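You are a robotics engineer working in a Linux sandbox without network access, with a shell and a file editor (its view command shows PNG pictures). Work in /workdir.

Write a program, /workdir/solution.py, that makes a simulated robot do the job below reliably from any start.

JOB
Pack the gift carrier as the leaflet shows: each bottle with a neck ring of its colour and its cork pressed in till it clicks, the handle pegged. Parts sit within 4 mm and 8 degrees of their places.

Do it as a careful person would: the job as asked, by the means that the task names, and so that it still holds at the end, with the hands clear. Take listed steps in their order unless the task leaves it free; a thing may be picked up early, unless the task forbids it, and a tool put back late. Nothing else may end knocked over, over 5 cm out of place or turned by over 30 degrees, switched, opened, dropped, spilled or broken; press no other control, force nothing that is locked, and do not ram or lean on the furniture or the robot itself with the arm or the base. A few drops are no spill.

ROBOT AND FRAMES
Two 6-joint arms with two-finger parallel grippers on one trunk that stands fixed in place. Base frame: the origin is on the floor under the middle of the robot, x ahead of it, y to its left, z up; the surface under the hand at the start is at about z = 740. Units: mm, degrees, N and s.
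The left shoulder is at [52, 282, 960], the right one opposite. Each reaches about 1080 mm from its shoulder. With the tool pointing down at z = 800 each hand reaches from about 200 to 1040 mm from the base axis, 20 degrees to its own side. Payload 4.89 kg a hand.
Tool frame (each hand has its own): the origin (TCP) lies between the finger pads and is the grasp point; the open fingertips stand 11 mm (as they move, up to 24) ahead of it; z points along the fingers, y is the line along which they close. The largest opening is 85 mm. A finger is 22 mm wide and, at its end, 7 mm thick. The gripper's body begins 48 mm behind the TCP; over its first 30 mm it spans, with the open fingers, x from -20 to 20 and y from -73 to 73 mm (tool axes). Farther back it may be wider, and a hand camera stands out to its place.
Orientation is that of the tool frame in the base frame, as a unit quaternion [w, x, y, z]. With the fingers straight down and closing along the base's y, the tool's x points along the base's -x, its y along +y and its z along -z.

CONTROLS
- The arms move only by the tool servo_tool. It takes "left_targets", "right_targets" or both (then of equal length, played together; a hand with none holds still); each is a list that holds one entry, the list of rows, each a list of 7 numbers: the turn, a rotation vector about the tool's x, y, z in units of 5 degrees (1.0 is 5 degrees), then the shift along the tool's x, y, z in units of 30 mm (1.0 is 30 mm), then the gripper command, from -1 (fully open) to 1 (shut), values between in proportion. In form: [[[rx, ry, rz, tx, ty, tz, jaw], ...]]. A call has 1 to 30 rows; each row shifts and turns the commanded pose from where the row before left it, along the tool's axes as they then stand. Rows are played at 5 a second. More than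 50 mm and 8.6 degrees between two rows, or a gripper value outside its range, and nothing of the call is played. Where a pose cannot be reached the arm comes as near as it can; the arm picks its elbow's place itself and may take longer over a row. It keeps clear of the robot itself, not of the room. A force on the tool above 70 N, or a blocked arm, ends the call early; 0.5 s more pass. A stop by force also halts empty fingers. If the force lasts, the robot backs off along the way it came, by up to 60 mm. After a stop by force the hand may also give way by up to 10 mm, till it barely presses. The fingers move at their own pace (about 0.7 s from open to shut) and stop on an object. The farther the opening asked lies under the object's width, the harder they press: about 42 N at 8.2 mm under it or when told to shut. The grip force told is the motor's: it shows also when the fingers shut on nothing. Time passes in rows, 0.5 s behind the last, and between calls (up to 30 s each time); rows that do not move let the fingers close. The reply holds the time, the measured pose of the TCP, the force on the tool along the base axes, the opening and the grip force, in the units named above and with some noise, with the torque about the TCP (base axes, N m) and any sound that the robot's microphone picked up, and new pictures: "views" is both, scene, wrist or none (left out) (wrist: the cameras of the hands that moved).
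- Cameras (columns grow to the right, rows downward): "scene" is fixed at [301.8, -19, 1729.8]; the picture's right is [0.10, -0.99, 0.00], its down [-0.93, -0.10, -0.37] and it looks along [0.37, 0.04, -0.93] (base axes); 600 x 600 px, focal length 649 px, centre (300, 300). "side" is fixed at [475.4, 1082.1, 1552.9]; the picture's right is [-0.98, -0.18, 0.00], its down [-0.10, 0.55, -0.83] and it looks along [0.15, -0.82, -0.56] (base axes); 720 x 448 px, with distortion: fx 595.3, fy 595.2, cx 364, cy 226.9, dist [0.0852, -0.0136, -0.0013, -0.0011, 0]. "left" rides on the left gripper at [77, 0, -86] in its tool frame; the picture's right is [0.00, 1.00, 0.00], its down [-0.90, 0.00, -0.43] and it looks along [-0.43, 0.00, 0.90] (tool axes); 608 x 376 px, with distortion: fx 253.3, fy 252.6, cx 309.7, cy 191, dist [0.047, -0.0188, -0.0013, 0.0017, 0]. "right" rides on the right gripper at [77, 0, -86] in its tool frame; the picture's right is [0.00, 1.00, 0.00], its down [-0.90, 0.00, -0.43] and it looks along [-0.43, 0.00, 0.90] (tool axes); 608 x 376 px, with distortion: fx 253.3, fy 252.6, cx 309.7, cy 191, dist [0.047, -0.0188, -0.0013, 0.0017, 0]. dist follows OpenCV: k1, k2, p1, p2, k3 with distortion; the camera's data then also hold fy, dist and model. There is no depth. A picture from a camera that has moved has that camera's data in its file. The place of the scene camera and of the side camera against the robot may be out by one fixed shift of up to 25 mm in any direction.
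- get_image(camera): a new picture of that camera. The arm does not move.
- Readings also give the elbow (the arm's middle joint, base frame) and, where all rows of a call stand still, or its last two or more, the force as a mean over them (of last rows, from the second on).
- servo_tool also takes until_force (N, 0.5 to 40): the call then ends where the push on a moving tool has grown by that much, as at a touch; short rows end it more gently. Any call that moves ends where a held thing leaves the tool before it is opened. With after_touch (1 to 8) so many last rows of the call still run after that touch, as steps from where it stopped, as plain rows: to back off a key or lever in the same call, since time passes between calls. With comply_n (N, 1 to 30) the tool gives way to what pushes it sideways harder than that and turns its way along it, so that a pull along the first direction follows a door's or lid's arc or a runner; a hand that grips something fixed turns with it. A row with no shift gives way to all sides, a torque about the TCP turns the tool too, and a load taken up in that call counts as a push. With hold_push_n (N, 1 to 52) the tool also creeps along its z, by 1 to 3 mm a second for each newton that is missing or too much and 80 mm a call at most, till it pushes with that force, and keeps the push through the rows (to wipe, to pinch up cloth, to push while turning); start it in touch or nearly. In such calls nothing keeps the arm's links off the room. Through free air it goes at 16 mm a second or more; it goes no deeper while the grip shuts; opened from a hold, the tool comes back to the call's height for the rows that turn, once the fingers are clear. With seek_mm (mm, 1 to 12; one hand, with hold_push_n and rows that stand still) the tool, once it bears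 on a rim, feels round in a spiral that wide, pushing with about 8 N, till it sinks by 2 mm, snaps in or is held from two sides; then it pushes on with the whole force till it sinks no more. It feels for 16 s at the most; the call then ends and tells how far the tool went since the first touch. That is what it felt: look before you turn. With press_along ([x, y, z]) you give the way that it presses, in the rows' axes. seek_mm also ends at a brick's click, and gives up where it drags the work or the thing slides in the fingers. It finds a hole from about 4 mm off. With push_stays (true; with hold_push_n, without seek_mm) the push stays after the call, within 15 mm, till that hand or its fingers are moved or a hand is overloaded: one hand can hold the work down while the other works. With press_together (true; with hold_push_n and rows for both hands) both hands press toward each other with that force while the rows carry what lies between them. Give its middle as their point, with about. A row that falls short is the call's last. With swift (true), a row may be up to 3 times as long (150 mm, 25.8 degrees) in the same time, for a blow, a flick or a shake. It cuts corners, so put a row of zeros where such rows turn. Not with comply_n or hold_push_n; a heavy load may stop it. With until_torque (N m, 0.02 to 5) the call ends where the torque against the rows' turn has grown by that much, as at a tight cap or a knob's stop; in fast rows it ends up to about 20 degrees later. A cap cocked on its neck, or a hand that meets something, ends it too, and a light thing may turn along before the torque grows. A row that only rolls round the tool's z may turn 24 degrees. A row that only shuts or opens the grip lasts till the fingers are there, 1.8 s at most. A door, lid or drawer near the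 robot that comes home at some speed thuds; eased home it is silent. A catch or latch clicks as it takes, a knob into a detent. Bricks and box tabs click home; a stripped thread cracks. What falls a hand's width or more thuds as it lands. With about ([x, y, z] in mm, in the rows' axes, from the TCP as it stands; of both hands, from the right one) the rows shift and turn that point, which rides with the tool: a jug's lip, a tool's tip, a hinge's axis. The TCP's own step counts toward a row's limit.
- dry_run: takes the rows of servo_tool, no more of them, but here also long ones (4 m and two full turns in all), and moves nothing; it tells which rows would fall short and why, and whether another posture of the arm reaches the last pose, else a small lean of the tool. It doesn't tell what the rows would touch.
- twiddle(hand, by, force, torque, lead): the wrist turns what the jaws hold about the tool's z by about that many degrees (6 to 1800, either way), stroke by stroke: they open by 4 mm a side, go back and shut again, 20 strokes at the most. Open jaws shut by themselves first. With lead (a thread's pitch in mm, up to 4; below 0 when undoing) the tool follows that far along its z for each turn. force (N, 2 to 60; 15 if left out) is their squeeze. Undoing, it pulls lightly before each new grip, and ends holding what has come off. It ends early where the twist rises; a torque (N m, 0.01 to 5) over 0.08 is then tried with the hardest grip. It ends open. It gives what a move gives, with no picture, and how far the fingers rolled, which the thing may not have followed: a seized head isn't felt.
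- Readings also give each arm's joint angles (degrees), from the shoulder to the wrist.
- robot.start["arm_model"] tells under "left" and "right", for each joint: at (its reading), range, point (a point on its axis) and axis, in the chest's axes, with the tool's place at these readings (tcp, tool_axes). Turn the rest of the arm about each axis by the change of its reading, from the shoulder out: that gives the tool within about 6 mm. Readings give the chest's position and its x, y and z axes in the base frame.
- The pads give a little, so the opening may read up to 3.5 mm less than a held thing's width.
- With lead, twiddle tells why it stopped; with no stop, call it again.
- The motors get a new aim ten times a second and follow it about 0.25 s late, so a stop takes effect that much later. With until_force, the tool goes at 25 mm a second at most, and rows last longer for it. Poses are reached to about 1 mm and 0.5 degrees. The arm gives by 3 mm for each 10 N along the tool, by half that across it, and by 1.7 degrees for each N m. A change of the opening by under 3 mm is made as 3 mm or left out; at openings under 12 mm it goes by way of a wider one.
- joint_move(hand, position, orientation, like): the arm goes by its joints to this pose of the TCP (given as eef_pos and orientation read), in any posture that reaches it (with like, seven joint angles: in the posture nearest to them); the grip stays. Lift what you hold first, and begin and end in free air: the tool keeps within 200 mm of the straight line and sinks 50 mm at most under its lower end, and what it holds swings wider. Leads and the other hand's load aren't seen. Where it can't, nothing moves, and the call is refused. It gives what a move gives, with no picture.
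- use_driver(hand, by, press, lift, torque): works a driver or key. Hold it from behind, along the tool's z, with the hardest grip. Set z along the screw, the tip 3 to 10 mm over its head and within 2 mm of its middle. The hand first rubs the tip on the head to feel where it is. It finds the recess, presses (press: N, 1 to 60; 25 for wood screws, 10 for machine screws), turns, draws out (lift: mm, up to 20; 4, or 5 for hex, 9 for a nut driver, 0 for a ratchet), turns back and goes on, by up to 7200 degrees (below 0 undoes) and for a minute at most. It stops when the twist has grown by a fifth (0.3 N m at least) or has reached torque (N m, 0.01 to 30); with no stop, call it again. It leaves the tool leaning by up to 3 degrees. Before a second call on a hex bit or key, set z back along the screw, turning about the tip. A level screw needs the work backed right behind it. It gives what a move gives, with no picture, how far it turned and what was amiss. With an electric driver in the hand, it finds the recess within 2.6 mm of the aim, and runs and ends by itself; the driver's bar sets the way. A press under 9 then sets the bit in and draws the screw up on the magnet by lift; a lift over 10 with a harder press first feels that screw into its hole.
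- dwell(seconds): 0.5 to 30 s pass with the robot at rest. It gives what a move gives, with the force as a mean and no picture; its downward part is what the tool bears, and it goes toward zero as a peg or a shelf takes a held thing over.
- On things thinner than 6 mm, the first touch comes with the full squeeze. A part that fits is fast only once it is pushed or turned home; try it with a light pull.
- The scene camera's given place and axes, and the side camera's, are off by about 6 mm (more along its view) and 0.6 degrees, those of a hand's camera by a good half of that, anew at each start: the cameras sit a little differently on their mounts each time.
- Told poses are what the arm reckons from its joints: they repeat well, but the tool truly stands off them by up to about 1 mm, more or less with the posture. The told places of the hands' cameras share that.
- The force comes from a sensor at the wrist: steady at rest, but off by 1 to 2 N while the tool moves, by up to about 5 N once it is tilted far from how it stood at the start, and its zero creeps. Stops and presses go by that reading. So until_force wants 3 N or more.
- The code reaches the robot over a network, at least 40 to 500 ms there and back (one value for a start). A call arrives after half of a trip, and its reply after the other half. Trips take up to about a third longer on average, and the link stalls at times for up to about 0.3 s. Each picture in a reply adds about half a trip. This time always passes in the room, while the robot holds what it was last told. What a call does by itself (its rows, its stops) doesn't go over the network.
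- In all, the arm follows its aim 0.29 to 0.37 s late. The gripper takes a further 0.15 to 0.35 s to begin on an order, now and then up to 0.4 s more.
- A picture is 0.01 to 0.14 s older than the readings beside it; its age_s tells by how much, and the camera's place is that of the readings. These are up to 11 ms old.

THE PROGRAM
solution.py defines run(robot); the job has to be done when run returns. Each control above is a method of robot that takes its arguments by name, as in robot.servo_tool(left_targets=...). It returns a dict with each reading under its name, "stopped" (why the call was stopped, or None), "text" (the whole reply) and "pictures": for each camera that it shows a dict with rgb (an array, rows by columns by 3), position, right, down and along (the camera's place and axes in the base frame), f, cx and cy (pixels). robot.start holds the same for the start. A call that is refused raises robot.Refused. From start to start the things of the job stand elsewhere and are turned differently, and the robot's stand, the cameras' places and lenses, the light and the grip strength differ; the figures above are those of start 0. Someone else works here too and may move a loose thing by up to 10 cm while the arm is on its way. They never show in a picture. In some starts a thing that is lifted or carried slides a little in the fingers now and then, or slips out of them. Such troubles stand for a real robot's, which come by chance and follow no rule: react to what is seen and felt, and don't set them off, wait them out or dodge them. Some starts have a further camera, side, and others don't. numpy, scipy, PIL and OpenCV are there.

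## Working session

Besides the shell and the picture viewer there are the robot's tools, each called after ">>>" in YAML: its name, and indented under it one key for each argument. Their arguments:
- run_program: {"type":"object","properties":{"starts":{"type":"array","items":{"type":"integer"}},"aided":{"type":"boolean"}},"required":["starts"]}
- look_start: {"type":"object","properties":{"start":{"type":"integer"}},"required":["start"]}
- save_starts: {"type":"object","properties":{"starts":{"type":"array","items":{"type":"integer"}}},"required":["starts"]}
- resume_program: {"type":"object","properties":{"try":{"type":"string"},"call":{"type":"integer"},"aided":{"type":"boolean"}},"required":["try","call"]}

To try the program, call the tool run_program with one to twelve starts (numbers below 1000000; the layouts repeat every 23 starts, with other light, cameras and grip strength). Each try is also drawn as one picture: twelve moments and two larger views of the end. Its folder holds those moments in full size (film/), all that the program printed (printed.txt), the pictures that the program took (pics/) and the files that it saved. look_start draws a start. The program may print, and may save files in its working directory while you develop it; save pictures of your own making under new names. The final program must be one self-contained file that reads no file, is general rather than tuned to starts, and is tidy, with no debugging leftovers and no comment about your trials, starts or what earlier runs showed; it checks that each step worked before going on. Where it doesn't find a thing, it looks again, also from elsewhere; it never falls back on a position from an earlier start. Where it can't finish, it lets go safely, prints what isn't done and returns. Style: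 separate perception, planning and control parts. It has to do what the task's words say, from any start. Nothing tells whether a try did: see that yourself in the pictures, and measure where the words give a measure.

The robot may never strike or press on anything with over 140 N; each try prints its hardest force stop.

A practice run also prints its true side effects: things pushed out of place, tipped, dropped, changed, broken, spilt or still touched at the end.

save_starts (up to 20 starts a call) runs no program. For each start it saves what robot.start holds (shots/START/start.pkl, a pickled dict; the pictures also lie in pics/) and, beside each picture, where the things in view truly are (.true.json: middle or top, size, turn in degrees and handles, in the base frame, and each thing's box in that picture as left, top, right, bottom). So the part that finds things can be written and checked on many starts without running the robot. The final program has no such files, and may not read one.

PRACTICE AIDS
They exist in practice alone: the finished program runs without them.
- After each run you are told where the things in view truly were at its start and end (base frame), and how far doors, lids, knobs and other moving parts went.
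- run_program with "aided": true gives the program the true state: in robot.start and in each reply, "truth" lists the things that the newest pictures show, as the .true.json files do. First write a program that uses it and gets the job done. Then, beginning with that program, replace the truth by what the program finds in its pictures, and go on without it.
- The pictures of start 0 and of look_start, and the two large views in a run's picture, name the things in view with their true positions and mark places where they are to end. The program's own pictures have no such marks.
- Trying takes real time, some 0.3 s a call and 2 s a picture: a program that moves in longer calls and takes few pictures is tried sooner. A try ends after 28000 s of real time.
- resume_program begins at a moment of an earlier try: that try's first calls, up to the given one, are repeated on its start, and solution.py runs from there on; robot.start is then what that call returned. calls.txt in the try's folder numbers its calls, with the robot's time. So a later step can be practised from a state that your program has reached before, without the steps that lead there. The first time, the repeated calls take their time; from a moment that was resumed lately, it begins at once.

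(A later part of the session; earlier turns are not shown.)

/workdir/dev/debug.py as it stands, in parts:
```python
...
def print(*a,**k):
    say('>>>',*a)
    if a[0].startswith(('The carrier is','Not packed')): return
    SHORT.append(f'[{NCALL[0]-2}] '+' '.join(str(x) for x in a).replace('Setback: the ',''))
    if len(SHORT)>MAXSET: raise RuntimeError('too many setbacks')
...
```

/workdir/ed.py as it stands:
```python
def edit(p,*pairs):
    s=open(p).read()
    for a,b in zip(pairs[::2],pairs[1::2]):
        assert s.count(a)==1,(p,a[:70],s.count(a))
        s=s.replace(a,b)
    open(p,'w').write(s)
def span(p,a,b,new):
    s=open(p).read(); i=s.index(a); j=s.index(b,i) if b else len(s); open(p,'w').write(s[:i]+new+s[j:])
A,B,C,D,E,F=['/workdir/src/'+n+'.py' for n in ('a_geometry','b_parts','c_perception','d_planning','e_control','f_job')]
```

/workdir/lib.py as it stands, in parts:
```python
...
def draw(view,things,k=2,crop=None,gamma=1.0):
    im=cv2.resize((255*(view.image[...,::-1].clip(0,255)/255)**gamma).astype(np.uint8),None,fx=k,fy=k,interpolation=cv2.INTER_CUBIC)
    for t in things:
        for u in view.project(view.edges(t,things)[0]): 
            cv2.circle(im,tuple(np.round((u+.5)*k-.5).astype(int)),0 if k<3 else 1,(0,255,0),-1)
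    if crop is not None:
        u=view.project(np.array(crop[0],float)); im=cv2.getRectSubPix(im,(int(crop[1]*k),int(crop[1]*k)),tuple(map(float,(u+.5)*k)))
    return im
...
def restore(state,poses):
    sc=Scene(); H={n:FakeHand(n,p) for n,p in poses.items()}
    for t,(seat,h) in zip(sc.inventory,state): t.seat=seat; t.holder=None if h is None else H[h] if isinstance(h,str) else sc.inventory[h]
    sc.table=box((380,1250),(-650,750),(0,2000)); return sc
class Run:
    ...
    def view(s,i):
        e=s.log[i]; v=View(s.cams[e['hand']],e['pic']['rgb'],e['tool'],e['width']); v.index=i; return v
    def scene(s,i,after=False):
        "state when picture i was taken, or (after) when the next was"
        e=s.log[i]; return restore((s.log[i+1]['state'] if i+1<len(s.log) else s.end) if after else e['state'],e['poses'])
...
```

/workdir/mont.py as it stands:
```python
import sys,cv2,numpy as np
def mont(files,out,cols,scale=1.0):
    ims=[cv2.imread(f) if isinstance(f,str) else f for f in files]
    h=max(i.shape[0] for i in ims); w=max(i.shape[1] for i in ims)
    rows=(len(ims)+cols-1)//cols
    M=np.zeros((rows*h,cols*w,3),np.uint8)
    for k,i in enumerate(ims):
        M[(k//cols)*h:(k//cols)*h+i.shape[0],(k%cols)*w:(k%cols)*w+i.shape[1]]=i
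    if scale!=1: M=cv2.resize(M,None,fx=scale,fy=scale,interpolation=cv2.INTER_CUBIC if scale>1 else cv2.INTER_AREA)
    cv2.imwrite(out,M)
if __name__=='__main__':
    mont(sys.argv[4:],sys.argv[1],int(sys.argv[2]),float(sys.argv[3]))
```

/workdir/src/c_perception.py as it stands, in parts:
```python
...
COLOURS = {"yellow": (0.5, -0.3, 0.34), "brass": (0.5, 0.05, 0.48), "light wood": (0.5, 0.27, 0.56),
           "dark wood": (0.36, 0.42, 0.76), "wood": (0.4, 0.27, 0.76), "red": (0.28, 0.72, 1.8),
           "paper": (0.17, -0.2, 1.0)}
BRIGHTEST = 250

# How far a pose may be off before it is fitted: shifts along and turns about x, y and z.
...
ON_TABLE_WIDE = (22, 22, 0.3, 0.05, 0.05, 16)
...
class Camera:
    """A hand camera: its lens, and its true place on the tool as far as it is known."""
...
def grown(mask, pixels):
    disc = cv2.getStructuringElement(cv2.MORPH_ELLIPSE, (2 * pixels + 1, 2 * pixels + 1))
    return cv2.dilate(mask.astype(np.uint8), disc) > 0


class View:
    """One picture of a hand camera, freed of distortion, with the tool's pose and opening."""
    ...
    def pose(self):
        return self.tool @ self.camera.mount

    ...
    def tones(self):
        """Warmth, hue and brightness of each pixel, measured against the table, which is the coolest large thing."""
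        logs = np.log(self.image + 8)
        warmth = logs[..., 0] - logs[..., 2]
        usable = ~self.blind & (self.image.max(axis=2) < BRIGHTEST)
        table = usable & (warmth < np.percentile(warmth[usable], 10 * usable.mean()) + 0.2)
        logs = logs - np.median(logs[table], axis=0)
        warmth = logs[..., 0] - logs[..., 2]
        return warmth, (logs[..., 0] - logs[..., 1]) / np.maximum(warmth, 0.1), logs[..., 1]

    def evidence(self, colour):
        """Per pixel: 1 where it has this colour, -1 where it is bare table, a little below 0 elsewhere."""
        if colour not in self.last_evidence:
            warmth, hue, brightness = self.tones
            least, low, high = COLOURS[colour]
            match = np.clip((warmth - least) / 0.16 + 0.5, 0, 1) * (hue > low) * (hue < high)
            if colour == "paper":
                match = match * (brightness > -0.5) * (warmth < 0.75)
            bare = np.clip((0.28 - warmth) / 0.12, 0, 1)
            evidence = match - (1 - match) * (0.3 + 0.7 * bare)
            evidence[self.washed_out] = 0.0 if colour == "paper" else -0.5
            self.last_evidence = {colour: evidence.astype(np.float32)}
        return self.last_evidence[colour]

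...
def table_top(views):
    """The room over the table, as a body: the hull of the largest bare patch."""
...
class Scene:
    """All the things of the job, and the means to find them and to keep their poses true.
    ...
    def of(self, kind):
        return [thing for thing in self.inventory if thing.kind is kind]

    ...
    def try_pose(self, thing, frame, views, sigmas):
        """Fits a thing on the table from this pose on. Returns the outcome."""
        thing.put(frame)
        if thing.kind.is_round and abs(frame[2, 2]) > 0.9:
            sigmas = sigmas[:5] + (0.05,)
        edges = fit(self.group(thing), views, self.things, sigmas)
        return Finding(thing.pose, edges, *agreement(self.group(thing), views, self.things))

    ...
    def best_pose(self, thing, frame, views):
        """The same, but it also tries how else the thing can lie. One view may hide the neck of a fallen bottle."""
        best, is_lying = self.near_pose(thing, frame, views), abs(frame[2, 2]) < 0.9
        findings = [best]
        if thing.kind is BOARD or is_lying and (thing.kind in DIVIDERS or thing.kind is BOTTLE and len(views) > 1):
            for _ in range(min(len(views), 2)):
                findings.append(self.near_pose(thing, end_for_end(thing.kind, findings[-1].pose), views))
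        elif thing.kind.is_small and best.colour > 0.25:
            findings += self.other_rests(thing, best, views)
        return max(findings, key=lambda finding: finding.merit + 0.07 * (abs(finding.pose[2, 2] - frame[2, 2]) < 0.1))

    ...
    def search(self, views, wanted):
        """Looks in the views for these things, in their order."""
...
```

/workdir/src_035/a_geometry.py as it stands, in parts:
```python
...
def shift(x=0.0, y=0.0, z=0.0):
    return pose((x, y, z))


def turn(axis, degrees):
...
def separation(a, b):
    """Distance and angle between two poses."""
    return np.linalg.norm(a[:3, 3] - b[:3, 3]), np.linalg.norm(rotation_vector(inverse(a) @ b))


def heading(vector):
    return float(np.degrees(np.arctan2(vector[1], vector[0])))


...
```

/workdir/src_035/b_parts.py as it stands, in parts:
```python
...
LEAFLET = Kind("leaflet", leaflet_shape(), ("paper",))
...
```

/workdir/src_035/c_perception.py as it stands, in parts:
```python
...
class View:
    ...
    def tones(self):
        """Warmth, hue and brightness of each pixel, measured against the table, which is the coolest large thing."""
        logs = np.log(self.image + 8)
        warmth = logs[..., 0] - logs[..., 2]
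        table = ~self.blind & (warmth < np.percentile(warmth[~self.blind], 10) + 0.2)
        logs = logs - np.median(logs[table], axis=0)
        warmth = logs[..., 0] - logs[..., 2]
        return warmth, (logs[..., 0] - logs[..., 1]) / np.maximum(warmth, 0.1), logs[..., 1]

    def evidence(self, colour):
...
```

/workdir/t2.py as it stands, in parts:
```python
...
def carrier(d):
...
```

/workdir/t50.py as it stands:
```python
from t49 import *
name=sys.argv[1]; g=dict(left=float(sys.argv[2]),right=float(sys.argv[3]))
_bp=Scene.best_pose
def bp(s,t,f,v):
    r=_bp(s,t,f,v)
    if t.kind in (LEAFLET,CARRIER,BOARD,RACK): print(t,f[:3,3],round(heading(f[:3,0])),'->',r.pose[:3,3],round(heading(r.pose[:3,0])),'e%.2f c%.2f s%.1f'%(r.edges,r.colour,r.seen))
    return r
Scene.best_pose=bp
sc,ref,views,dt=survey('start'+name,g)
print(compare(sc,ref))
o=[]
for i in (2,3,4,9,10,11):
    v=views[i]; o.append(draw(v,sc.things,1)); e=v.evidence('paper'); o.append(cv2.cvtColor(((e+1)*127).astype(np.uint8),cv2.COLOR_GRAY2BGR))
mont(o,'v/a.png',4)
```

View /workdir/v/a.png

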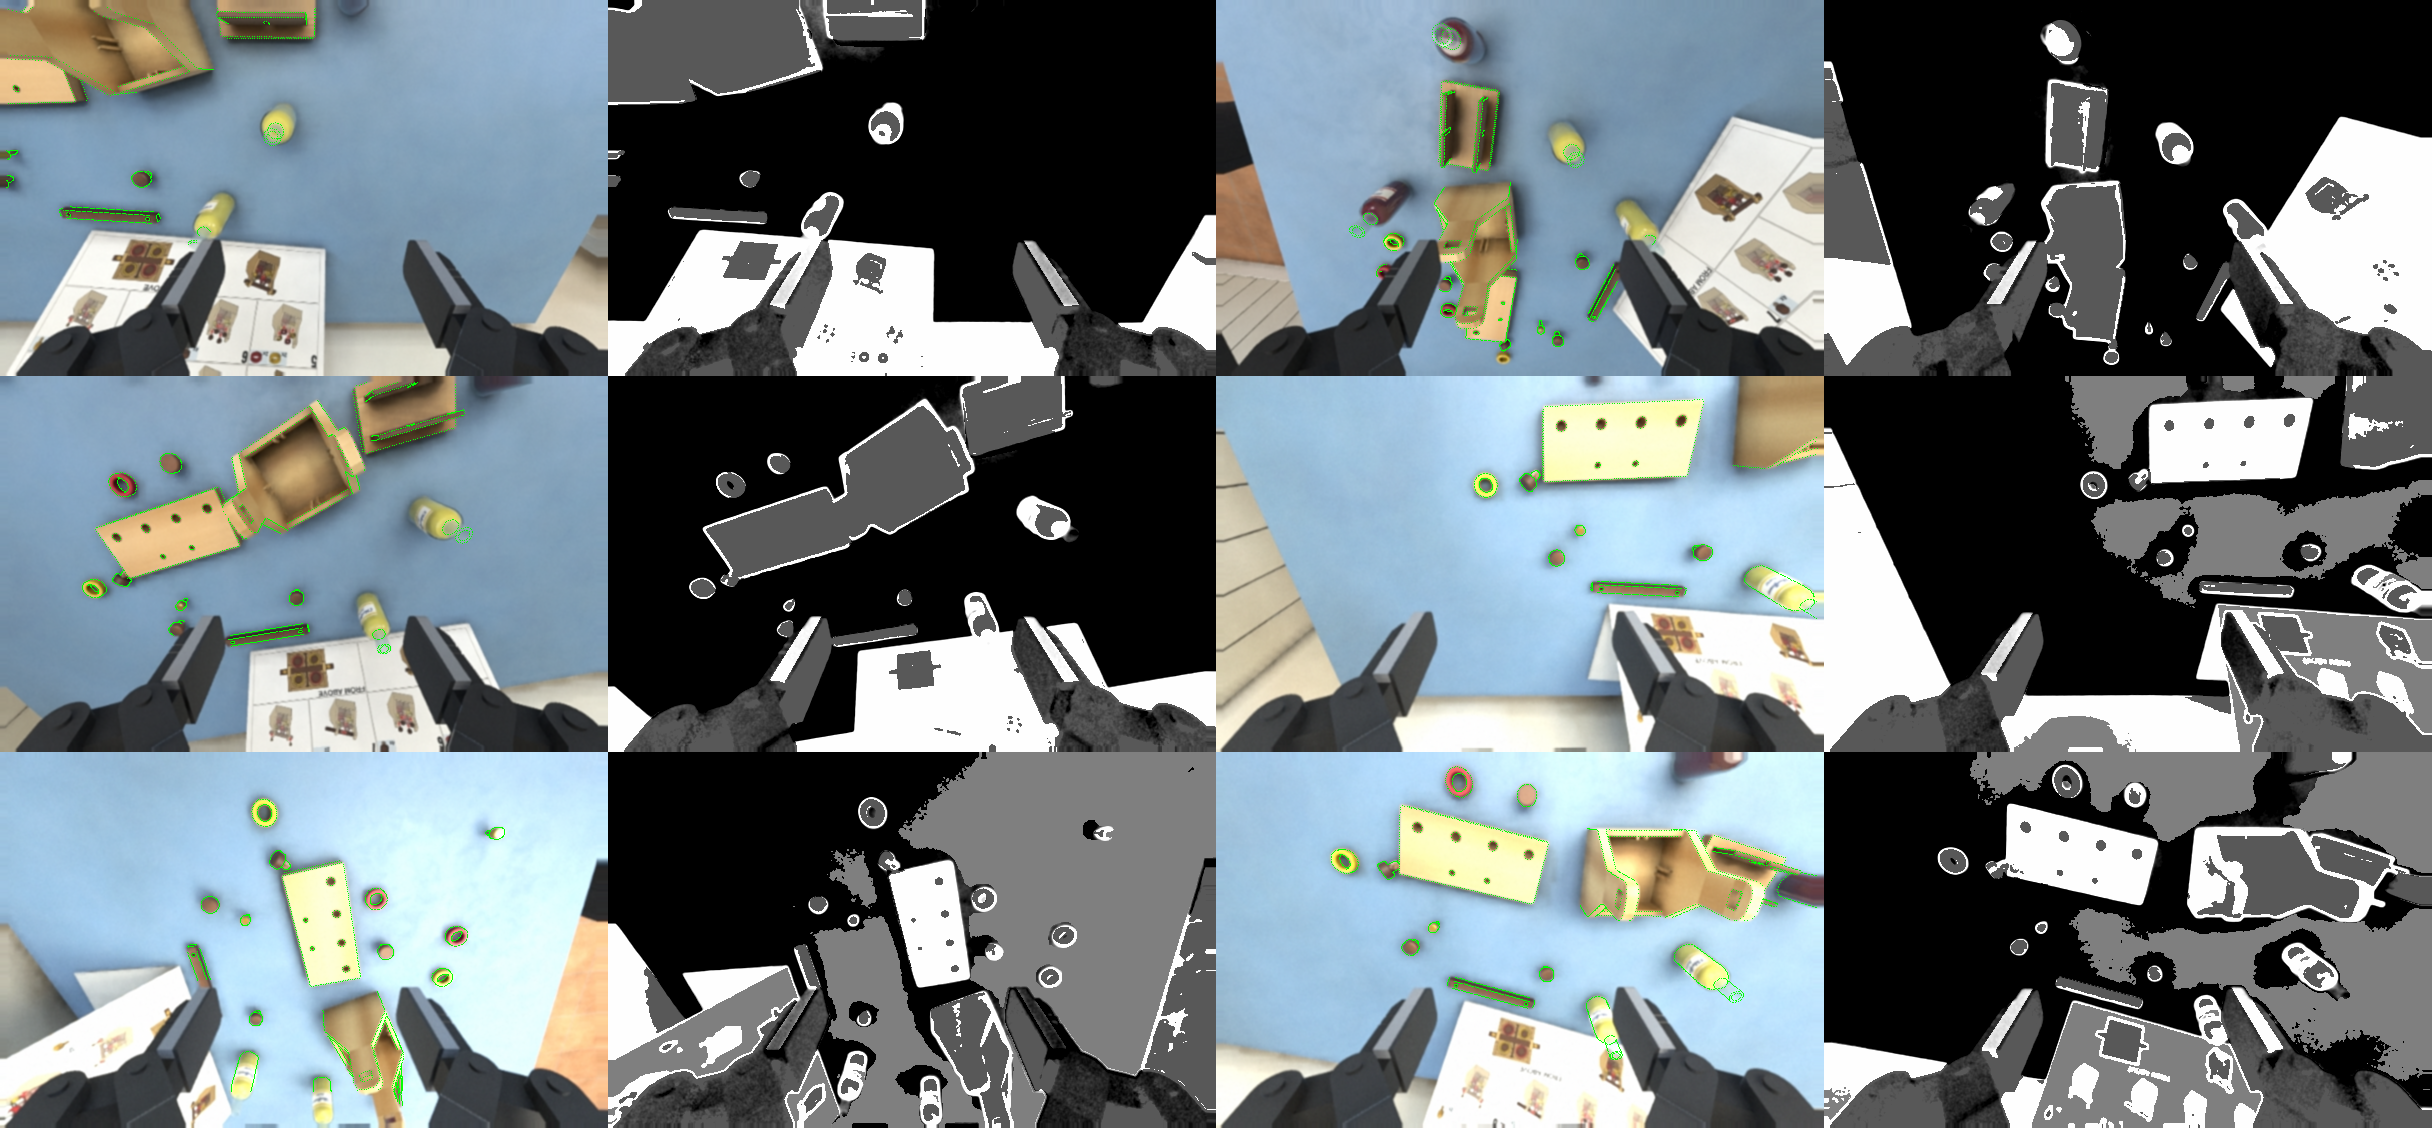

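```bash
cd /workdir && export OMP_NUM_THREADS=1 && cat > t51.py <<'E'
"leaflet only, offline: python3 t51.py gainL gainR runs..."
from lib import *
def load(name,gains,n=14):
    log,end=pickle.load(open(glob.glob(f'runs/*start{name}/log.pkl')[-1],'rb'))
    cams={}; views=[]
    for e in log[:n]: cams.setdefault(e['hand'],Camera(e['pic']))
    for e in log: cams[e['hand']].mount=e['mount']
    for e in log[:n]:
        rgb=(e['pic']['rgb'].astype(np.float32)*gains[e['hand']]).clip(0,255).astype(np.uint8)
        views.append(View(cams[e['hand']],rgb,e['tool'],e['width']))
    return views,restore(end,log[-1]['poses']),restore(log[n]['state'],log[n]['poses'])
_bp=Scene.best_pose; OUT=[]
def bp(s,t,f,v):
    r=_bp(s,t,f,v)
    OUT.append('%s %d > %s %d e%.2f c%.2f'%(f[:2,3].round(),heading(f[:3,0]),r.pose[:2,3].round(),heading(r.pose[:3,0]),r.edges,r.colour))
    return r
Scene.best_pose=bp
if __name__=='__main__':
    g=dict(left=float(sys.argv[1]),right=float(sys.argv[2]))
    for name in sys.argv[3:]:
        views,end,ref=load(name,g); sc=Scene(); sc.table=table_top(views); OUT.clear(); t0=time.time()
        sc.search(views,sc.of(LEAFLET)); l=sc.of(LEAFLET)[0]; r=end.of(LEAFLET)[0]
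        print(name,'%.0fs'%(time.time()-t0),'FOUND' if l.is_found else 'MISS','d%.0f a%.0f'%separation(l.pose,r.pose) if l.is_found and r.is_found else '',' | '.join(OUT),flush=True)
E
(python3 t51.py 1 1 140 141 142 143 144 145 146 147 148 149 150 151 > o1.txt 2>&1 &  python3 t51.py 1 1 152 153 154 155 156 157 158 159 136 137 138 139 > o2.txt 2>&1; wait); cat o1.txt o2.txt; python3 - <<'E'
import json,glob
for f in sorted(glob.glob('/workdir/shots/*/pics/000_scene.true.json'))[:30]:
    for u in json.load(open(f)) if isinstance(json.load(open(f)),list) else json.load(open(f))['things']:
        if 'leaf' in u['name'] or 'sheet' in u['name']: print(f.split('/')[3],{k:v for k,v in u.items() if k in('name','centre','middle','size','turn','yaw','top')})
E
```

```text
140 2s FOUND d3 a0 [1038.  246.] -2 > [1057.  250.] 0 e0.75 c0.78 | [1098.   -6.] 70 > [1101.   -4.] 69 e0.09 c0.25
141 1s FOUND d1 a0 [1026.  264.] -2 > [1047.  269.] -3 e0.48 c0.82
142 1s FOUND d3 a0 [1062.   90.] -2 > [1084.   92.] -3 e0.75 c0.78 | [ 648. -624.] -90 > [ 637. -625.] -84 e0.08 c0.23
143 1s MISS  [1068.   78.] 18 > [1057.   78.] 2 e0.25 c0.37
144 1s FOUND d2 a0 [1008.  -30.] -6 > [1028.  -29.] -7 e0.76 c0.84 | [ 606. -624.] -90 > [ 619. -624.] -89 e0.06 c0.26
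145 1s FOUND d1 a0 [1008.  156.] 6 > [1030.  161.] 2 e0.89 c0.86
146 1s FOUND d7 a1 [1020.  -48.] -2 > [1029.  -51.] -3 e0.35 c0.83 | [ 624. -624.] -90 > [ 620. -624.] -89 e0.06 c0.27
147 1s FOUND d1 a0 [1044.  114.] -10 > [1063.  115.] -9 e0.79 c0.65
148 1s FOUND d2 a0 [1038.  -30.] -2 > [1059.  -31.] -1 e0.73 c0.80
149 2s FOUND d3 a0 [804. -54.] 2 > [825. -52.] 1 e0.73 c0.82 | [978. -60.] -66 > [974. -66.] -61 e0.13 c0.23
150 1s FOUND d0 a0 [984. 114.] 6 > [998. 117.] 3 e0.84 c0.72 | [1122.  372.] -90 > [1131.  351.] -80 e0.21 c0.45
151 1s FOUND d3 a1 [1014.  198.] 2 > [1033.  201.] 2 e0.64 c0.72
152 1s FOUND d6 a1 [1008.  144.] 14 > [1028.  145.] 13 e0.82 c0.88
153 1s FOUND d1 a1 [1026.   18.] 6 > [1035.   16.] 6 e0.33 c0.84
154 1s FOUND d2 a0 [1062.  258.] 2 > [1081.  265.] 1 e0.89 c0.84
155 1s FOUND d2 a0 [960. 120.] 2 > [981. 122.] 3 e0.75 c0.84
156 1s FOUND d12 a5 [1050.  114.] 14 > [1059.  117.] 15 e0.23 c0.87
157 2s FOUND  [648.  96.] 10 > [651.  93.] 10 e0.02 c0.41 | [1074.  228.] -10 > [1058.  220.] 2 e0.78 c0.63
158 1s FOUND d2 a0 [972. 114.] -2 > [989. 110.] 0 e0.72 c0.79
159 1s FOUND d2 a3 [1002.  -12.] -2 > [1012.  -16.] 0 e0.50 c0.86
136 1s MISS  [1122.  -72.] -82 > [1141.  -79.] -91 e0.15 c0.27
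137 1s FOUND d0 a1 [1068.   54.] -10 > [1076.   52.] -6 e0.31 c0.82
138 1s FOUND d1 a0 [918. 162.] -6 > [937. 157.] -6 e0.87 c0.73
139 1s FOUND d11 a3 [1008.  114.] 2 > [1017.  109.] 4 e0.32 c0.81
```

```bash
cd /workdir && export OMP_NUM_THREADS=1 && cat > t52.py <<'E'
from t51 import *
views,end,ref=load(sys.argv[1],dict(left=float(sys.argv[2]),right=float(sys.argv[3])))
l=end.of(LEAFLET)[0]; print(l.is_found and l.pose[:3,3], ref.of(LEAFLET)[0].is_found)
o=[]
for i in (1,2,3,8,9,10):
    v=views[i]; o.append(draw(v,[l] if l.is_found else [],1)); e=v.evidence('paper'); o.append(cv2.cvtColor(((e+1)*127).astype(np.uint8),cv2.COLOR_GRAY2BGR))
mont(o,'v/a.png',4)
E
python3 t52.py 136 1 1; grep -n search runs/032_start136/log.txt | head -4
```

```text
[1021.18  -15.17  740.11] True
1:  search 14 ['rack', 'red bottle', 'red bottle', 'yellow bottle', 'yellow bottle', 'handle bar', 'red ring', 'red ring', 'yellow ring', 'yellow ring', 'cork', 'cork', 'cork', 'cork', 'peg', 'peg']
2:  search 14 []
342:  search 3 [('peg', [601.0, -112.0, 747.0], np.float64(-0.0))]
```

View /workdir/v/a.png

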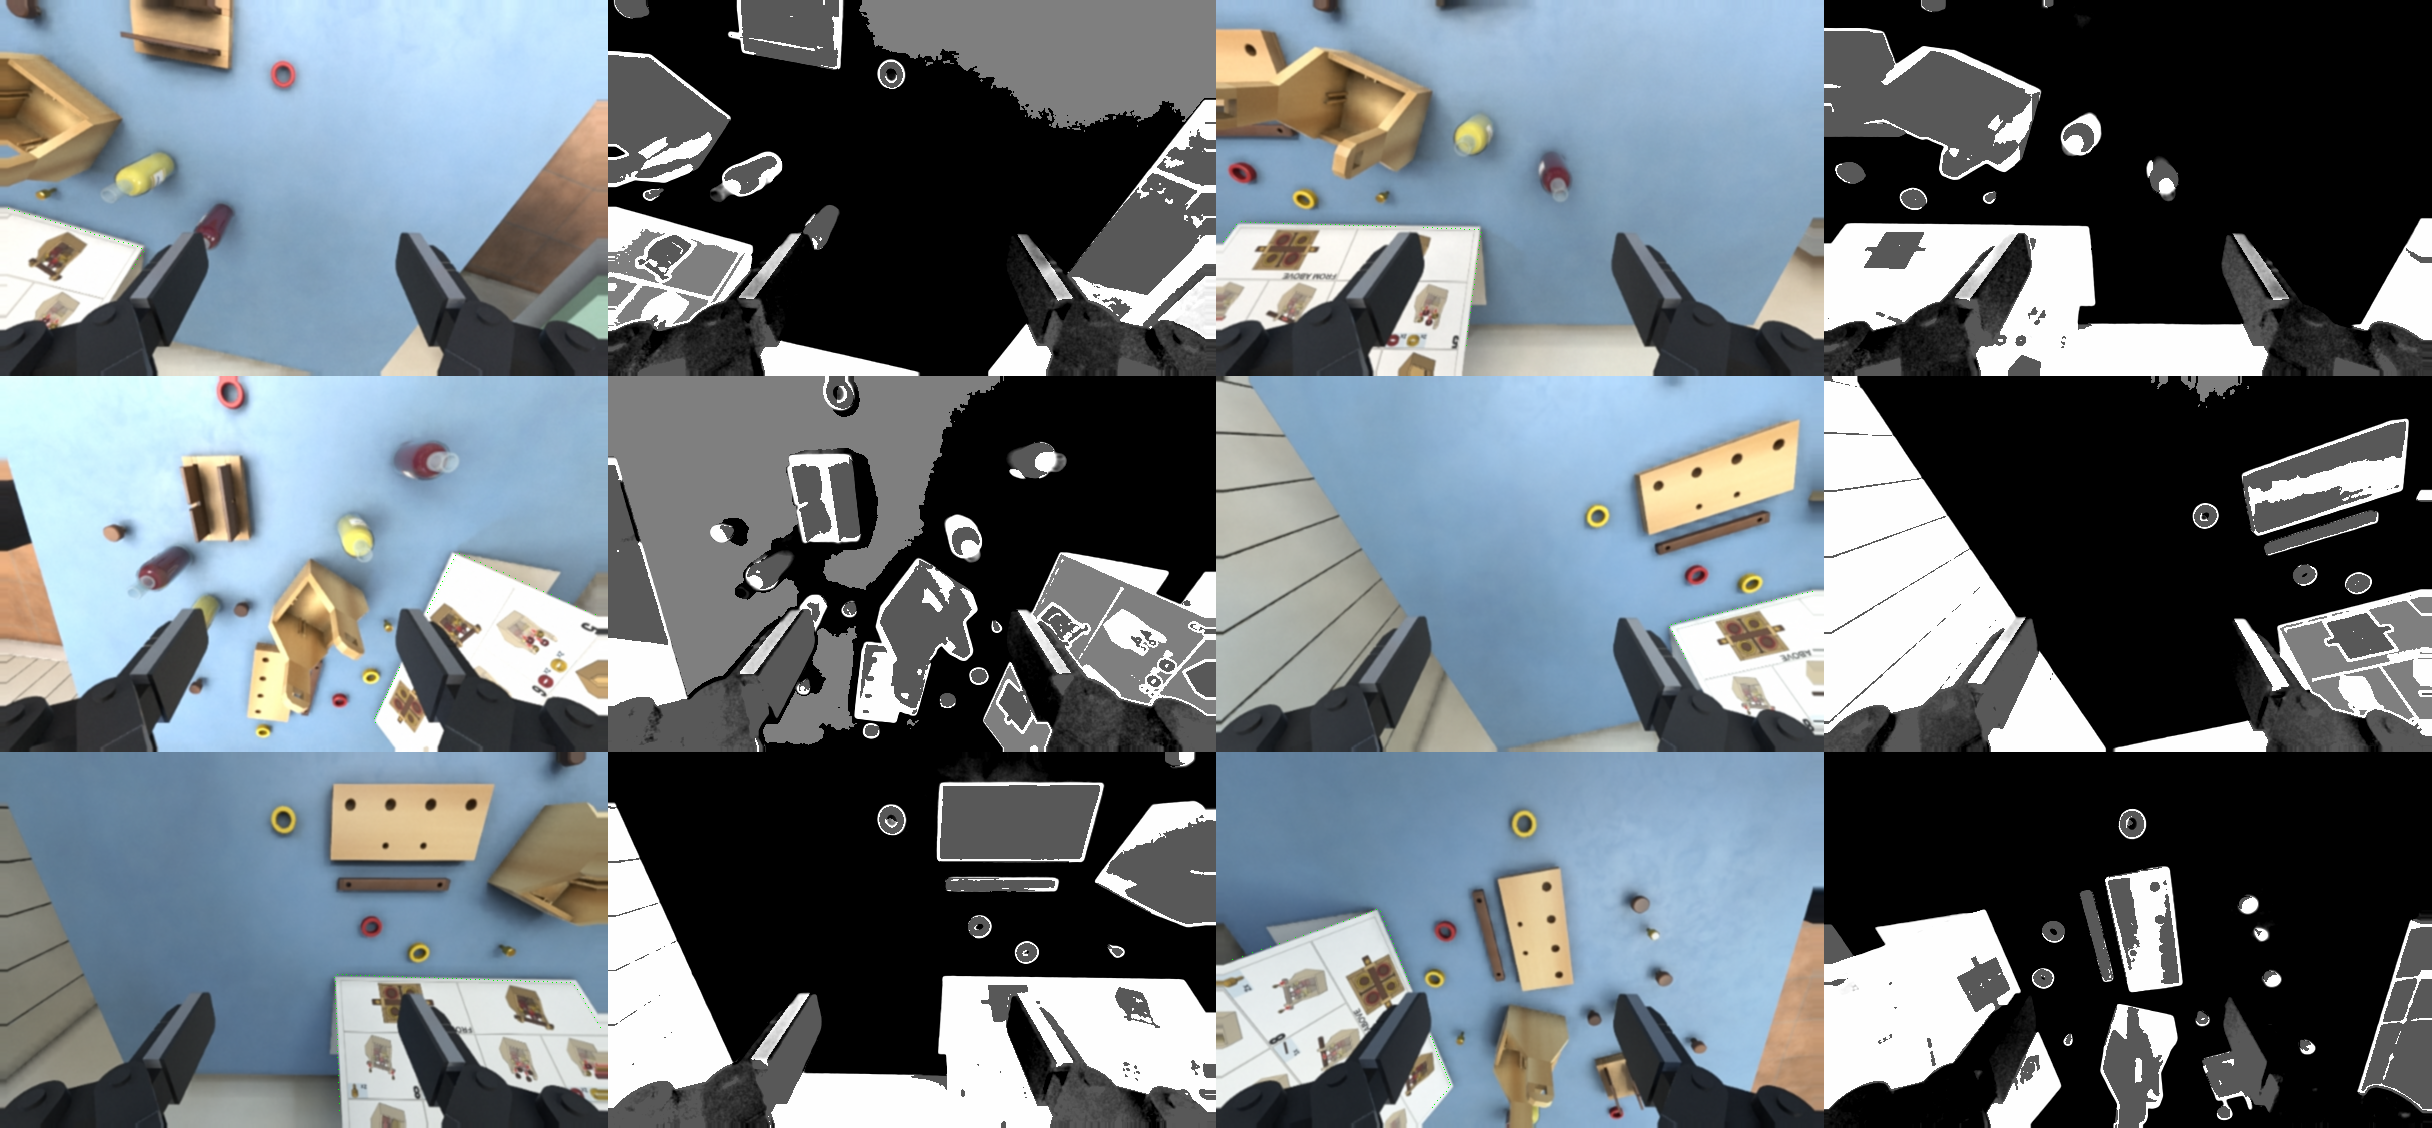

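```bash
cd /workdir && export OMP_NUM_THREADS=1 && cp src_035/c_perception.py src/c_perception.py && python3 - <<'E'
from ed import *
edit(C,'''        table = ~self.blind & (warmth < np.percentile(warmth[~self.blind], 10) + 0.2)
        logs = logs - np.median(logs[table], axis=0)
        warmth = logs[..., 0] - logs[..., 2]
        return warmth, (logs[..., 0] - logs[..., 1]) / np.maximum(warmth, 0.1), logs[..., 1]
''','''        usable = ~self.blind & (self.image.max(axis=2) < BRIGHTEST)
        table = usable & (warmth < np.percentile(warmth[usable], 10 * usable.mean()) + 0.2)
        logs = logs - np.median(logs[table], axis=0)
        logs[self.glare(logs[..., 0] - logs[..., 2] < 0.1)] = 0
        warmth = logs[..., 0] - logs[..., 2]
        return warmth, (logs[..., 0] - logs[..., 1]) / np.maximum(warmth, 0.1), logs[..., 1]

    def glare(self, table):
        """The overexposed pixels that no edge parts from these pixels, which show the table."""
        labels = ndimage.label((np.hypot(*self.gradients).max(axis=2) < 2.5) & ~self.blind)[0]
        is_table = np.bincount(labels[table & (labels > 0)], minlength=labels.max() + 1) > 300
        return grown(is_table[labels], 2) & (self.image[..., 2] > BRIGHTEST)
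''','''           "paper": (0.17, -0.2, 1.0)}
''','''           "paper": (0.17, -0.2, 1.0)}
BRIGHTEST = 250
''','''        elif thing.kind.is_small and best.colour > 0.25:
''','''        elif thing.kind is LEAFLET:
            findings += [self.try_pose(thing, frame @ shift(x) @ turn("z", yaw), views, ON_TABLE_WIDE)
                         for x in (0, 20) for yaw in (-16, 0, 16)]
        elif thing.kind.is_small and best.colour > 0.25:
''')
E
(python3 t51.py 1 1 140 141 142 143 144 145 146 147 148 149 150 151 > o1.txt 2>&1 &  python3 t51.py 1 1 152 153 154 155 156 157 158 159 136 137 138 139 > o2.txt 2>&1; wait); cat o1.txt o2.txt; python3 t52.py 157 1 1
```

```text
140 4s FOUND d3 a0 [1038.  246.] -2 > [1057.  250.] 0 e0.76 c0.79 | [1098.   -6.] 70 > [1115.   10.] 53 e0.16 c0.42
141 2s FOUND d2 a1 [1026.  264.] -2 > [1050.  270.] -4 e0.79 c0.84
142 3s FOUND d3 a0 [1068.   90.] -2 > [1084.   92.] -3 e0.78 c0.81 | [ 648. -624.] -90 > [ 646. -645.] -92 e0.07 c0.28
143 2s FOUND d20 a24 [1062.   72.] 18 > [1052.   88.] -5 e0.75 c0.82
144 3s FOUND d0 a0 [1008.  -30.] -6 > [1028.  -31.] -7 e0.78 c0.85 | [ 606. -624.] -90 > [ 619. -643.] -89 e0.07 c0.30
145 2s FOUND d1 a0 [1008.  156.] 6 > [1030.  161.] 2 e0.91 c0.88
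146 3s FOUND d6 a1 [1020.  -48.] -2 > [1035.  -52.] -1 e0.79 c0.85 | [ 624. -624.] -90 > [ 625. -645.] -97 e0.09 c0.39
147 2s FOUND d1 a0 [1044.  114.] -10 > [1063.  115.] -9 e0.81 c0.82
148 3s FOUND d2 a0 [1038.  -30.] -2 > [1059.  -31.] -1 e0.75 c0.80
149 7s FOUND d3 a0 [804. -54.] 2 > [825. -52.] 1 e0.75 c0.82 | [978. -60.] -66 > [1013.  -71.] -95 e0.14 c0.26
150 2s FOUND d0 a0 [984. 114.] 6 > [998. 117.] 3 e0.85 c0.83
151 2s FOUND d3 a1 [1014.  198.] 2 > [1033.  201.] 2 e0.64 c0.84
152 2s FOUND d6 a1 [1008.  144.] 14 > [1028.  145.] 13 e0.84 c0.88
153 2s FOUND d7 a2 [1026.   18.] 6 > [1043.   17.] 5 e0.83 c0.87
154 2s FOUND d1 a0 [1062.  258.] 2 > [1081.  264.] 1 e0.89 c0.85
155 3s FOUND d2 a0 [960. 120.] 2 > [981. 122.] 3 e0.76 c0.84
156 2s FOUND d3 a1 [1050.  114.] 14 > [1072.  121.] 11 e0.85 c0.92
157 2s FOUND  [1044.  210.] 2 > [1058.  220.] 2 e0.78 c0.62
158 3s FOUND d2 a0 [972. 114.] -2 > [989. 110.] 0 e0.73 c0.80
159 3s FOUND d9 a3 [1002.  -12.] -2 > [1020.  -15.] 0 e0.87 c0.89
136 3s FOUND d1 a1 [1002.  -18.] 2 > [1020.  -15.] 0 e0.81 c0.88
137 2s FOUND d11 a2 [1068.   54.] -10 > [1087.   53.] -8 e0.75 c0.85
138 3s FOUND d1 a0 [918. 156.] -6 > [937. 157.] -6 e0.89 c0.83
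139 2s FOUND d2 a0 [1008.  114.] 2 > [1026.  111.] 1 e0.85 c0.86
False False
```

View /workdir/v/a.png

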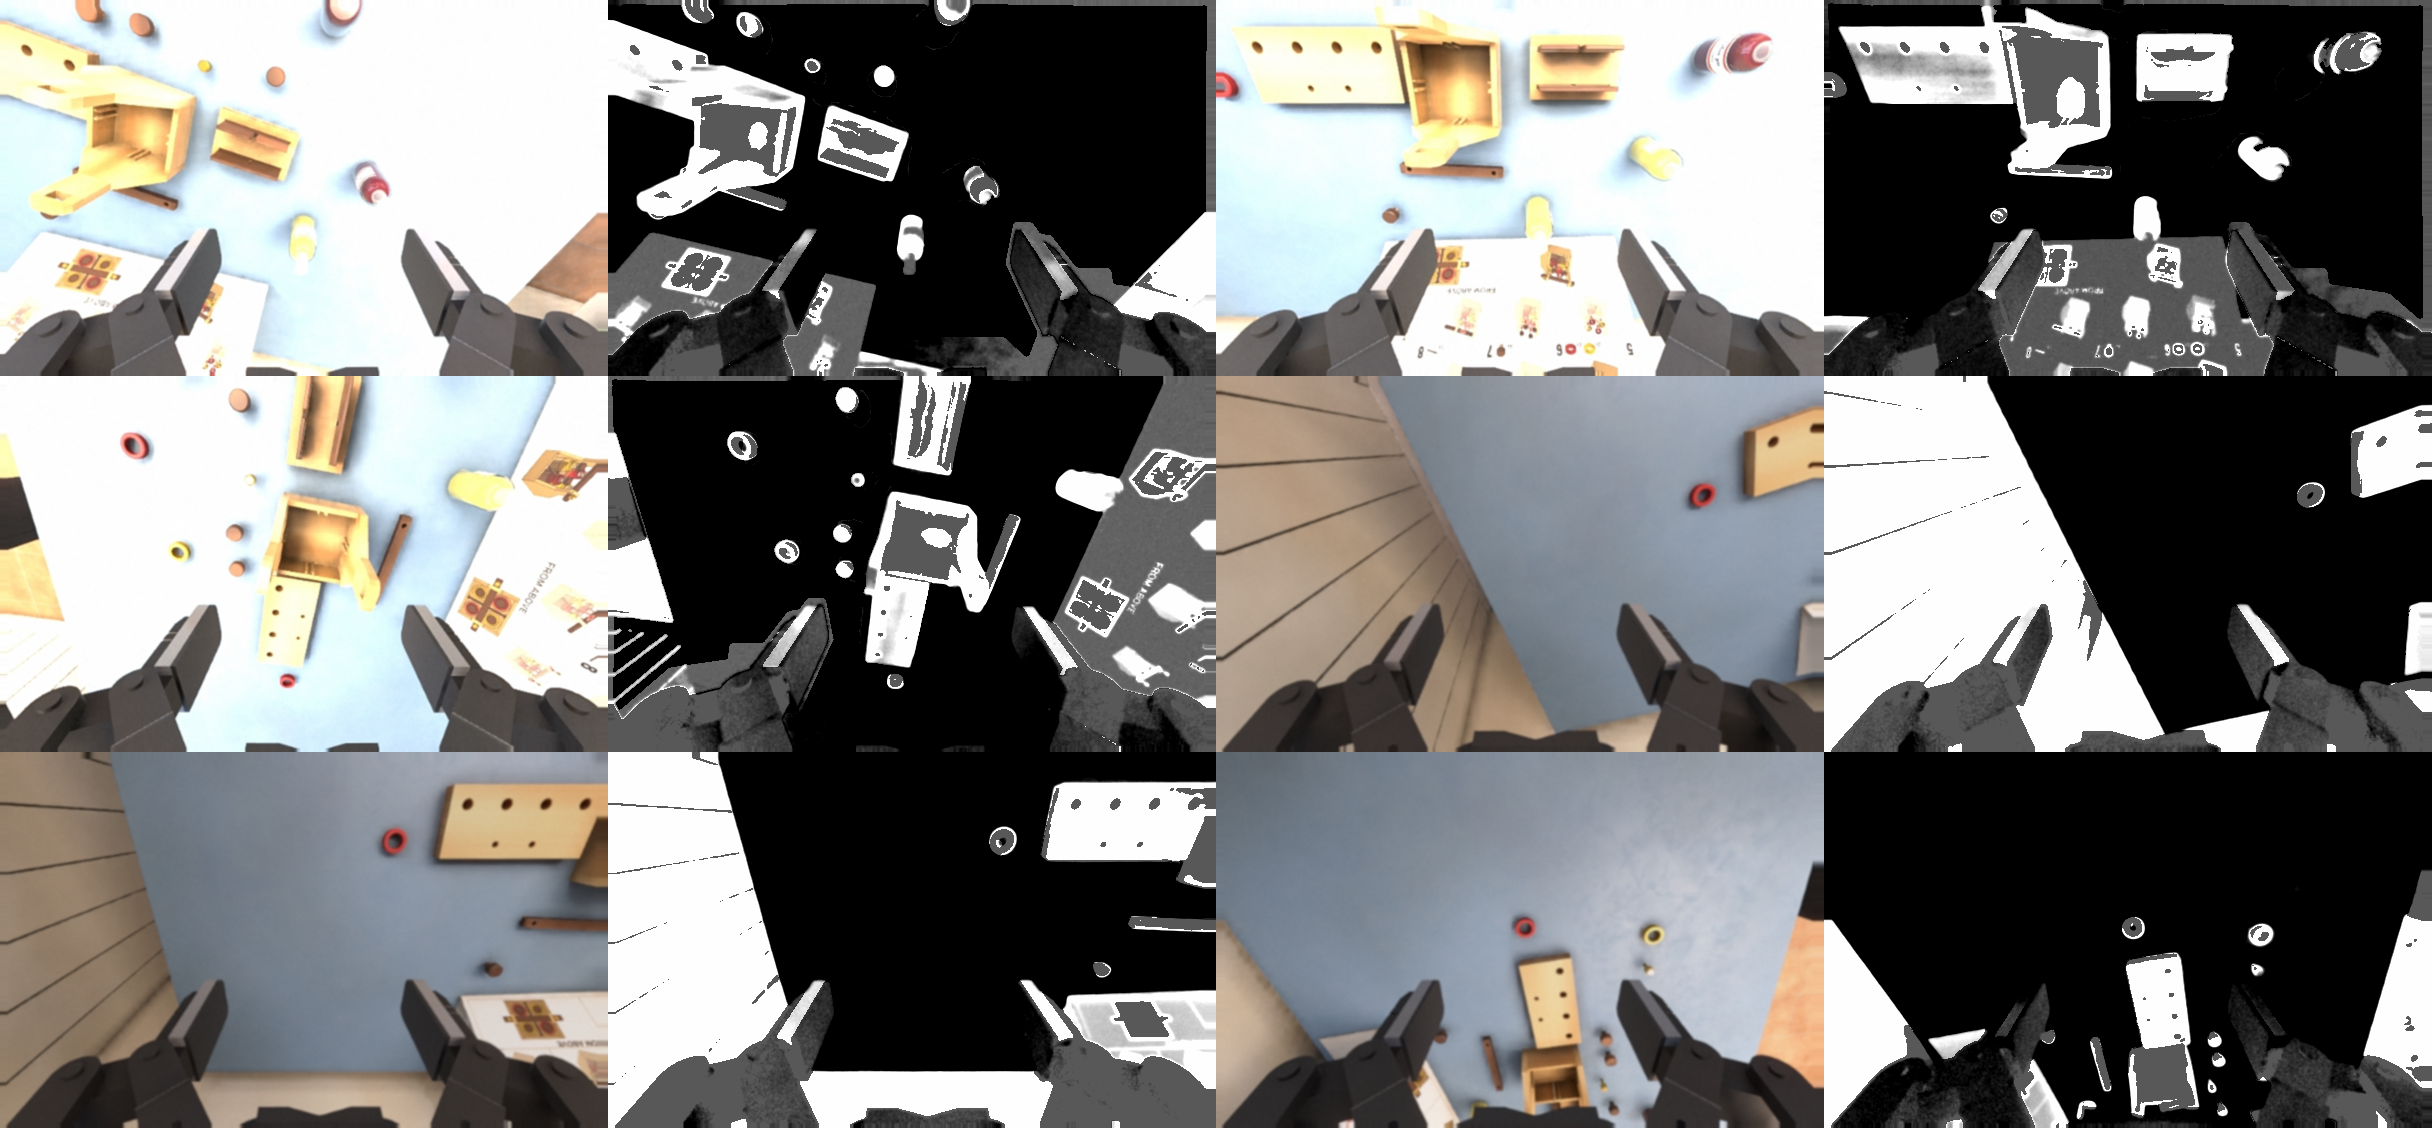

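```bash
cd /workdir && export OMP_NUM_THREADS=1 && python3 - <<'E'
from ed import *
edit(C,'''        logs[self.glare(logs[..., 0] - logs[..., 2] < 0.1)] = 0
''','''        glare = self.glare(logs[..., 0] - logs[..., 2] < 0.1)
        logs[self.image.min(axis=2) > BRIGHTEST], logs[glare] = WHITE, 0
''','''BRIGHTEST = 250
''','''BRIGHTEST, WHITE = 250, (0.5, 0.35, 0.2)
''')
E
( (python3 t49.py 1 1 157 151 143 136; python3 t49.py 1 2.0 155 156 158) > o1.txt 2>&1 &  (python3 t49.py 2.0 1 152 153 154 159; python3 t49.py .6 .6 146 148;python3 t49.py 1.6 1.6 140) > o2.txt 2>&1; wait); cat o1.txt o2.txt
```

```text
157 {'left': 1.0, 'right': 1.0} clip 0.73 0.00 62s table [ 295. -525.] [1245.  745.] ['new leaflet [1122.  225.  871.]', 'new red bottle [761. 508. 800.]', 'new red bottle [583. 385. 800.]']
151 {'left': 1.0, 'right': 1.0} clip 0.01 0.39 61s table [ 360. -570.] [1245.  745.] []
143 {'left': 1.0, 'right': 1.0} clip 0.01 0.38 65s table [ 360. -670.] [1245.  745.] ['new leaflet [1127.   81.  871.]']
136 {'left': 1.0, 'right': 1.0} clip 0.22 0.03 61s table [ 360. -670.] [1245.  745.] []
155 {'left': 1.0, 'right': 2.0} clip 0.01 0.82 59s table [ 150. -750.] [1230.  745.] []
156 {'left': 1.0, 'right': 2.0} clip 0.00 0.69 58s table [ 410. -520.] [1245.  745.] []
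158 {'left': 1.0, 'right': 2.0} clip 0.00 0.76 61s table [ 150. -750.] [1225.  745.] []
152 {'left': 2.0, 'right': 1.0} clip 0.78 0.00 66s table [ 360. -670.] [1245.  745.] []
153 {'left': 2.0, 'right': 1.0} clip 0.74 0.02 61s table [ 350. -670.] [1245.  745.] []
154 {'left': 2.0, 'right': 1.0} clip 0.70 0.01 57s table [ 410. -520.] [1245.  745.] []
159 {'left': 2.0, 'right': 1.0} clip 0.74 0.00 59s table [ 360. -675.] [1245.  745.] []
146 {'left': 0.6, 'right': 0.6} clip 0.00 0.00 66s table [ 360. -725.] [1245.  720.] []
148 {'left': 0.6, 'right': 0.6} clip 0.00 0.00 66s table [ 415. -675.] [1245.  745.] []
140 {'left': 1.6, 'right': 1.6} clip 0.54 0.71 72s table [ 405. -570.] [1245.  745.] ['OFF board 436.1 z1.0', 'MISS rack']
```

```bash
cd /workdir && export OMP_NUM_THREADS=1 && python3 - <<'E'
from ed import *
edit(C,'''            least, low, high = COLOURS[colour]
''','''            least, low, high = COLOURS[colour]
            low = low - 0.15 * (self.image[..., 0] > BRIGHTEST)
''')
E
( (python3 t50.py 140 1.6 1.6; python3 t49.py 1.6 1.6 141 145) > o1.txt 2>&1 &  (python3 t49.py 1 1 157 131;  python3 t49.py 1.6 1.6 144) > o2.txt 2>&1; wait); cat o1.txt o2.txt; grep -n -B12 -A22 "slipped" runs/035_start157/log.txt | cut -c1-220 | head -90
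```

```text
leaflet [1038.  240.  740.] 2 -> [1054.78  249.91  740.03] -1 e0.67 c0.79 s2.7
leaflet [1086.    0.  740.] 70 -> [1095.17    8.24  739.99] 48 e0.12 c0.40 s3.6
carrier [852.5 147.5 740. ] -82 -> [849.84 146.06 740.39] -83 e0.65 c0.88 s8.8
carrier [845. 250. 740.] -90 -> [838.52 250.96 740.02] -84 e0.28 c0.13 s5.7
board [782.5 375.  740. ] 82 -> [788.23 389.11 739.78] -98 e0.26 c0.58 s7.3
board [820. -45. 740.] -90 -> [824.55 -44.08 740.62] -90 e0.58 c0.55 s13.0
rack [777.5 352.5 740. ] 82 -> [777.84 351.9  739.64] 82 e0.59 c0.95 s7.7
rack [882.5 150.  740. ] -86 -> [876.71 150.8  739.98] -88 e0.27 c0.00 s0.0
[]
141 {'left': 1.6, 'right': 1.6} clip 0.50 0.35 62s table [ 360. -525.] [1245.  745.] []
145 {'left': 1.6, 'right': 1.6} clip 0.51 0.72 62s table [ 360. -570.] [1245.  745.] []
157 {'left': 1.0, 'right': 1.0} clip 0.73 0.00 63s table [ 295. -525.] [1245.  745.] ['new leaflet [1122.  225.  871.]', 'new red bottle [761. 508. 800.]', 'new red bottle [583. 385. 800.]']
131 {'left': 1.0, 'right': 1.0} clip 0.01 0.06 59s table [ 415. -520.] [1245.  745.] []
144 {'left': 1.6, 'right': 1.6} clip 0.65 0.56 67s table [ 360. -725.] [1245.  720.] []
15-    v42 slot-up divider ok [-0.7 -0.   0.   0.  -0.  -0.5] e0.78 
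16-    v43 rack ok [ 0.4  0.6  0.1 -0.  -0.   0.2] e0.69 c0.82 
17-    v43 slot-up divider ok [0.3 0.2 0.1 0.  0.2 0.1] e0.76 
18-    feel 101 free [-0.5  0.2  0.6] F [-0.1 -0.1  0.6] M [ 10   0 -10]
19-    open 0 4.8 grip 38.3 F [-0.2 -0.4  0.7]
20-    v44 aside  e0.69 [-0.7 -1.5 -0.3] e0.71 [-0.6 -1.5 -0.4] 
21-  LEAVE [796.7 177.3 747.1] on carrier call 109
22-    v46 hand  [ 0.1 -0.1  0.   0.1  0.  -0. ] e0.77 alt 0.86 [-0.6  1.8 -0.8] w 4.8 F [-0.4 -0.4  0.4] 
23-    v46 carrier ok [-0.3  0.   0.1  0.   0.   0.1] e0.76 c0.75 
24-      ! 114 stopped in row 8 (left hand): the held thing left the tool; the commanded pose is now the measured one | heard: thud 
25-    feel 114 HIT [ 0.1 -0.3 58.7] F [0.  0.  0.3] M [  0 -10 -10]
26->>> Setback: the slot-up divider met something on the way to its place.
27:>>> Setback: the slot-up divider has slipped out of the fingers.
28-  search 3 ['leaflet', 'red bottle', ('slot-up divider', [1126.0, 109.0, 743.0], np.float64(-0.0))]
29-  search 6 ['leaflet', ('red bottle', [583.0, 383.0, 800.0], np.float64(1.0))]
30-  search 9 ['leaflet']
31-  search 12 ['leaflet']
32-  search 14 ['leaflet']
33-  search 3 ['leaflet', 'red bottle']
34-  search 6 ['leaflet', 'red bottle', 'yellow bottle']
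35-  search 9 ['leaflet', 'red bottle', 'yellow bottle']
36-  search 12 ['leaflet', 'red bottle', 'yellow bottle']
37-  search 14 ['leaflet', 'red bottle', 'yellow bottle']
38->>> Setback: the slot-up divider cannot be reached.
39-  search 3 ['leaflet', 'red bottle', 'yellow bottle']
40-  search 6 ['leaflet', 'red bottle', 'yellow bottle']
41-  search 9 ['leaflet', 'red bottle', ('yellow bottle', [888.0, 448.0, 800.0], np.float64(1.0))]
42-  search 12 ['leaflet', 'red bottle']
43-  search 14 ['leaflet', 'red bottle']
44-  search 3 ['leaflet', 'red bottle']
45-  search 6 ['leaflet', 'red bottle']
46-  search 9 ['leaflet', 'red bottle']
47-  search 12 ['leaflet', 'red bottle']
48-  search 14 ['leaflet', 'red bottle']
49->>> Setback: the slot-up divider cannot be reached.
```

```bash
cd /workdir && export OMP_NUM_THREADS=1 && cat dev/e12.py; cat > t53.py <<'E'
from lib import *
for name,idx in (('035_start157',range(47,53)),('031_start128',range(19,25))):
    r=Run(name); o=[]
    for i in idx:
        if i>=len(r.log): continue
        v=r.view(i); sc=r.scene(idx[0])
        im=draw(v,[],3,crop=(sc.carrier.middle-(0,0,50),130),gamma=.8); cv2.putText(im,str(i),(5,20),0,.7,(0,255,255),2); o.append(im)
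        if v.truth if hasattr(v,'truth') else r.log[i]['truth']: print(i,[u for u in r.log[i]['truth'] if 'divider' in u['name']][:2]) if i==idx[0] else None
    cv2.imwrite(f'v/{name}.png',np.hstack(o))
a,b=[cv2.imread(f'v/{n}.png') for n in ('035_start157','031_start128')]
w=max(a.shape[1],b.shape[1]); cv2.imwrite('v/a.png',np.vstack([np.pad(x,((0,0),(0,w-x.shape[1]),(0,0))) for x in (a,b)]))
E
python3 t53.py
```

```text
# the first try puts the slot-up divider beside its rails, unknown to the model
PACKING_ORDER=(LOWER_DIVIDER,UPPER_DIVIDER)
_lo=Job.lower; DONE=[]
def _lower(s,t,st):
    if t.kind is LOWER_DIVIDER and not DONE and st.holder is s.scene.carrier:
        DONE.append(1); h=t.holder; off=10.5*t.pose[:3,1]; P=t.pose
        h.fly([moved(h.aim,off)],3); t.put(P,h)
    return _lo(s,t,st)
Job.lower=_lower
19 [{'name': 'slotted divider', 'centre': [939.0, 177.0, 771.0], 'size': [95.0, 5.0, 52.0], 'yaw': 138.0, 'tilt': 30, 'foot_top_z': [748.0, 795.0]}, {'name': 'slotted divider', 'centre': [688.0, 289.0, 772.0], 'size': [95.0, 5.0, 52.0], 'yaw': -109.0, 'tilt': 180, 'foot_top_z': [746.0, 798.0]}]
```

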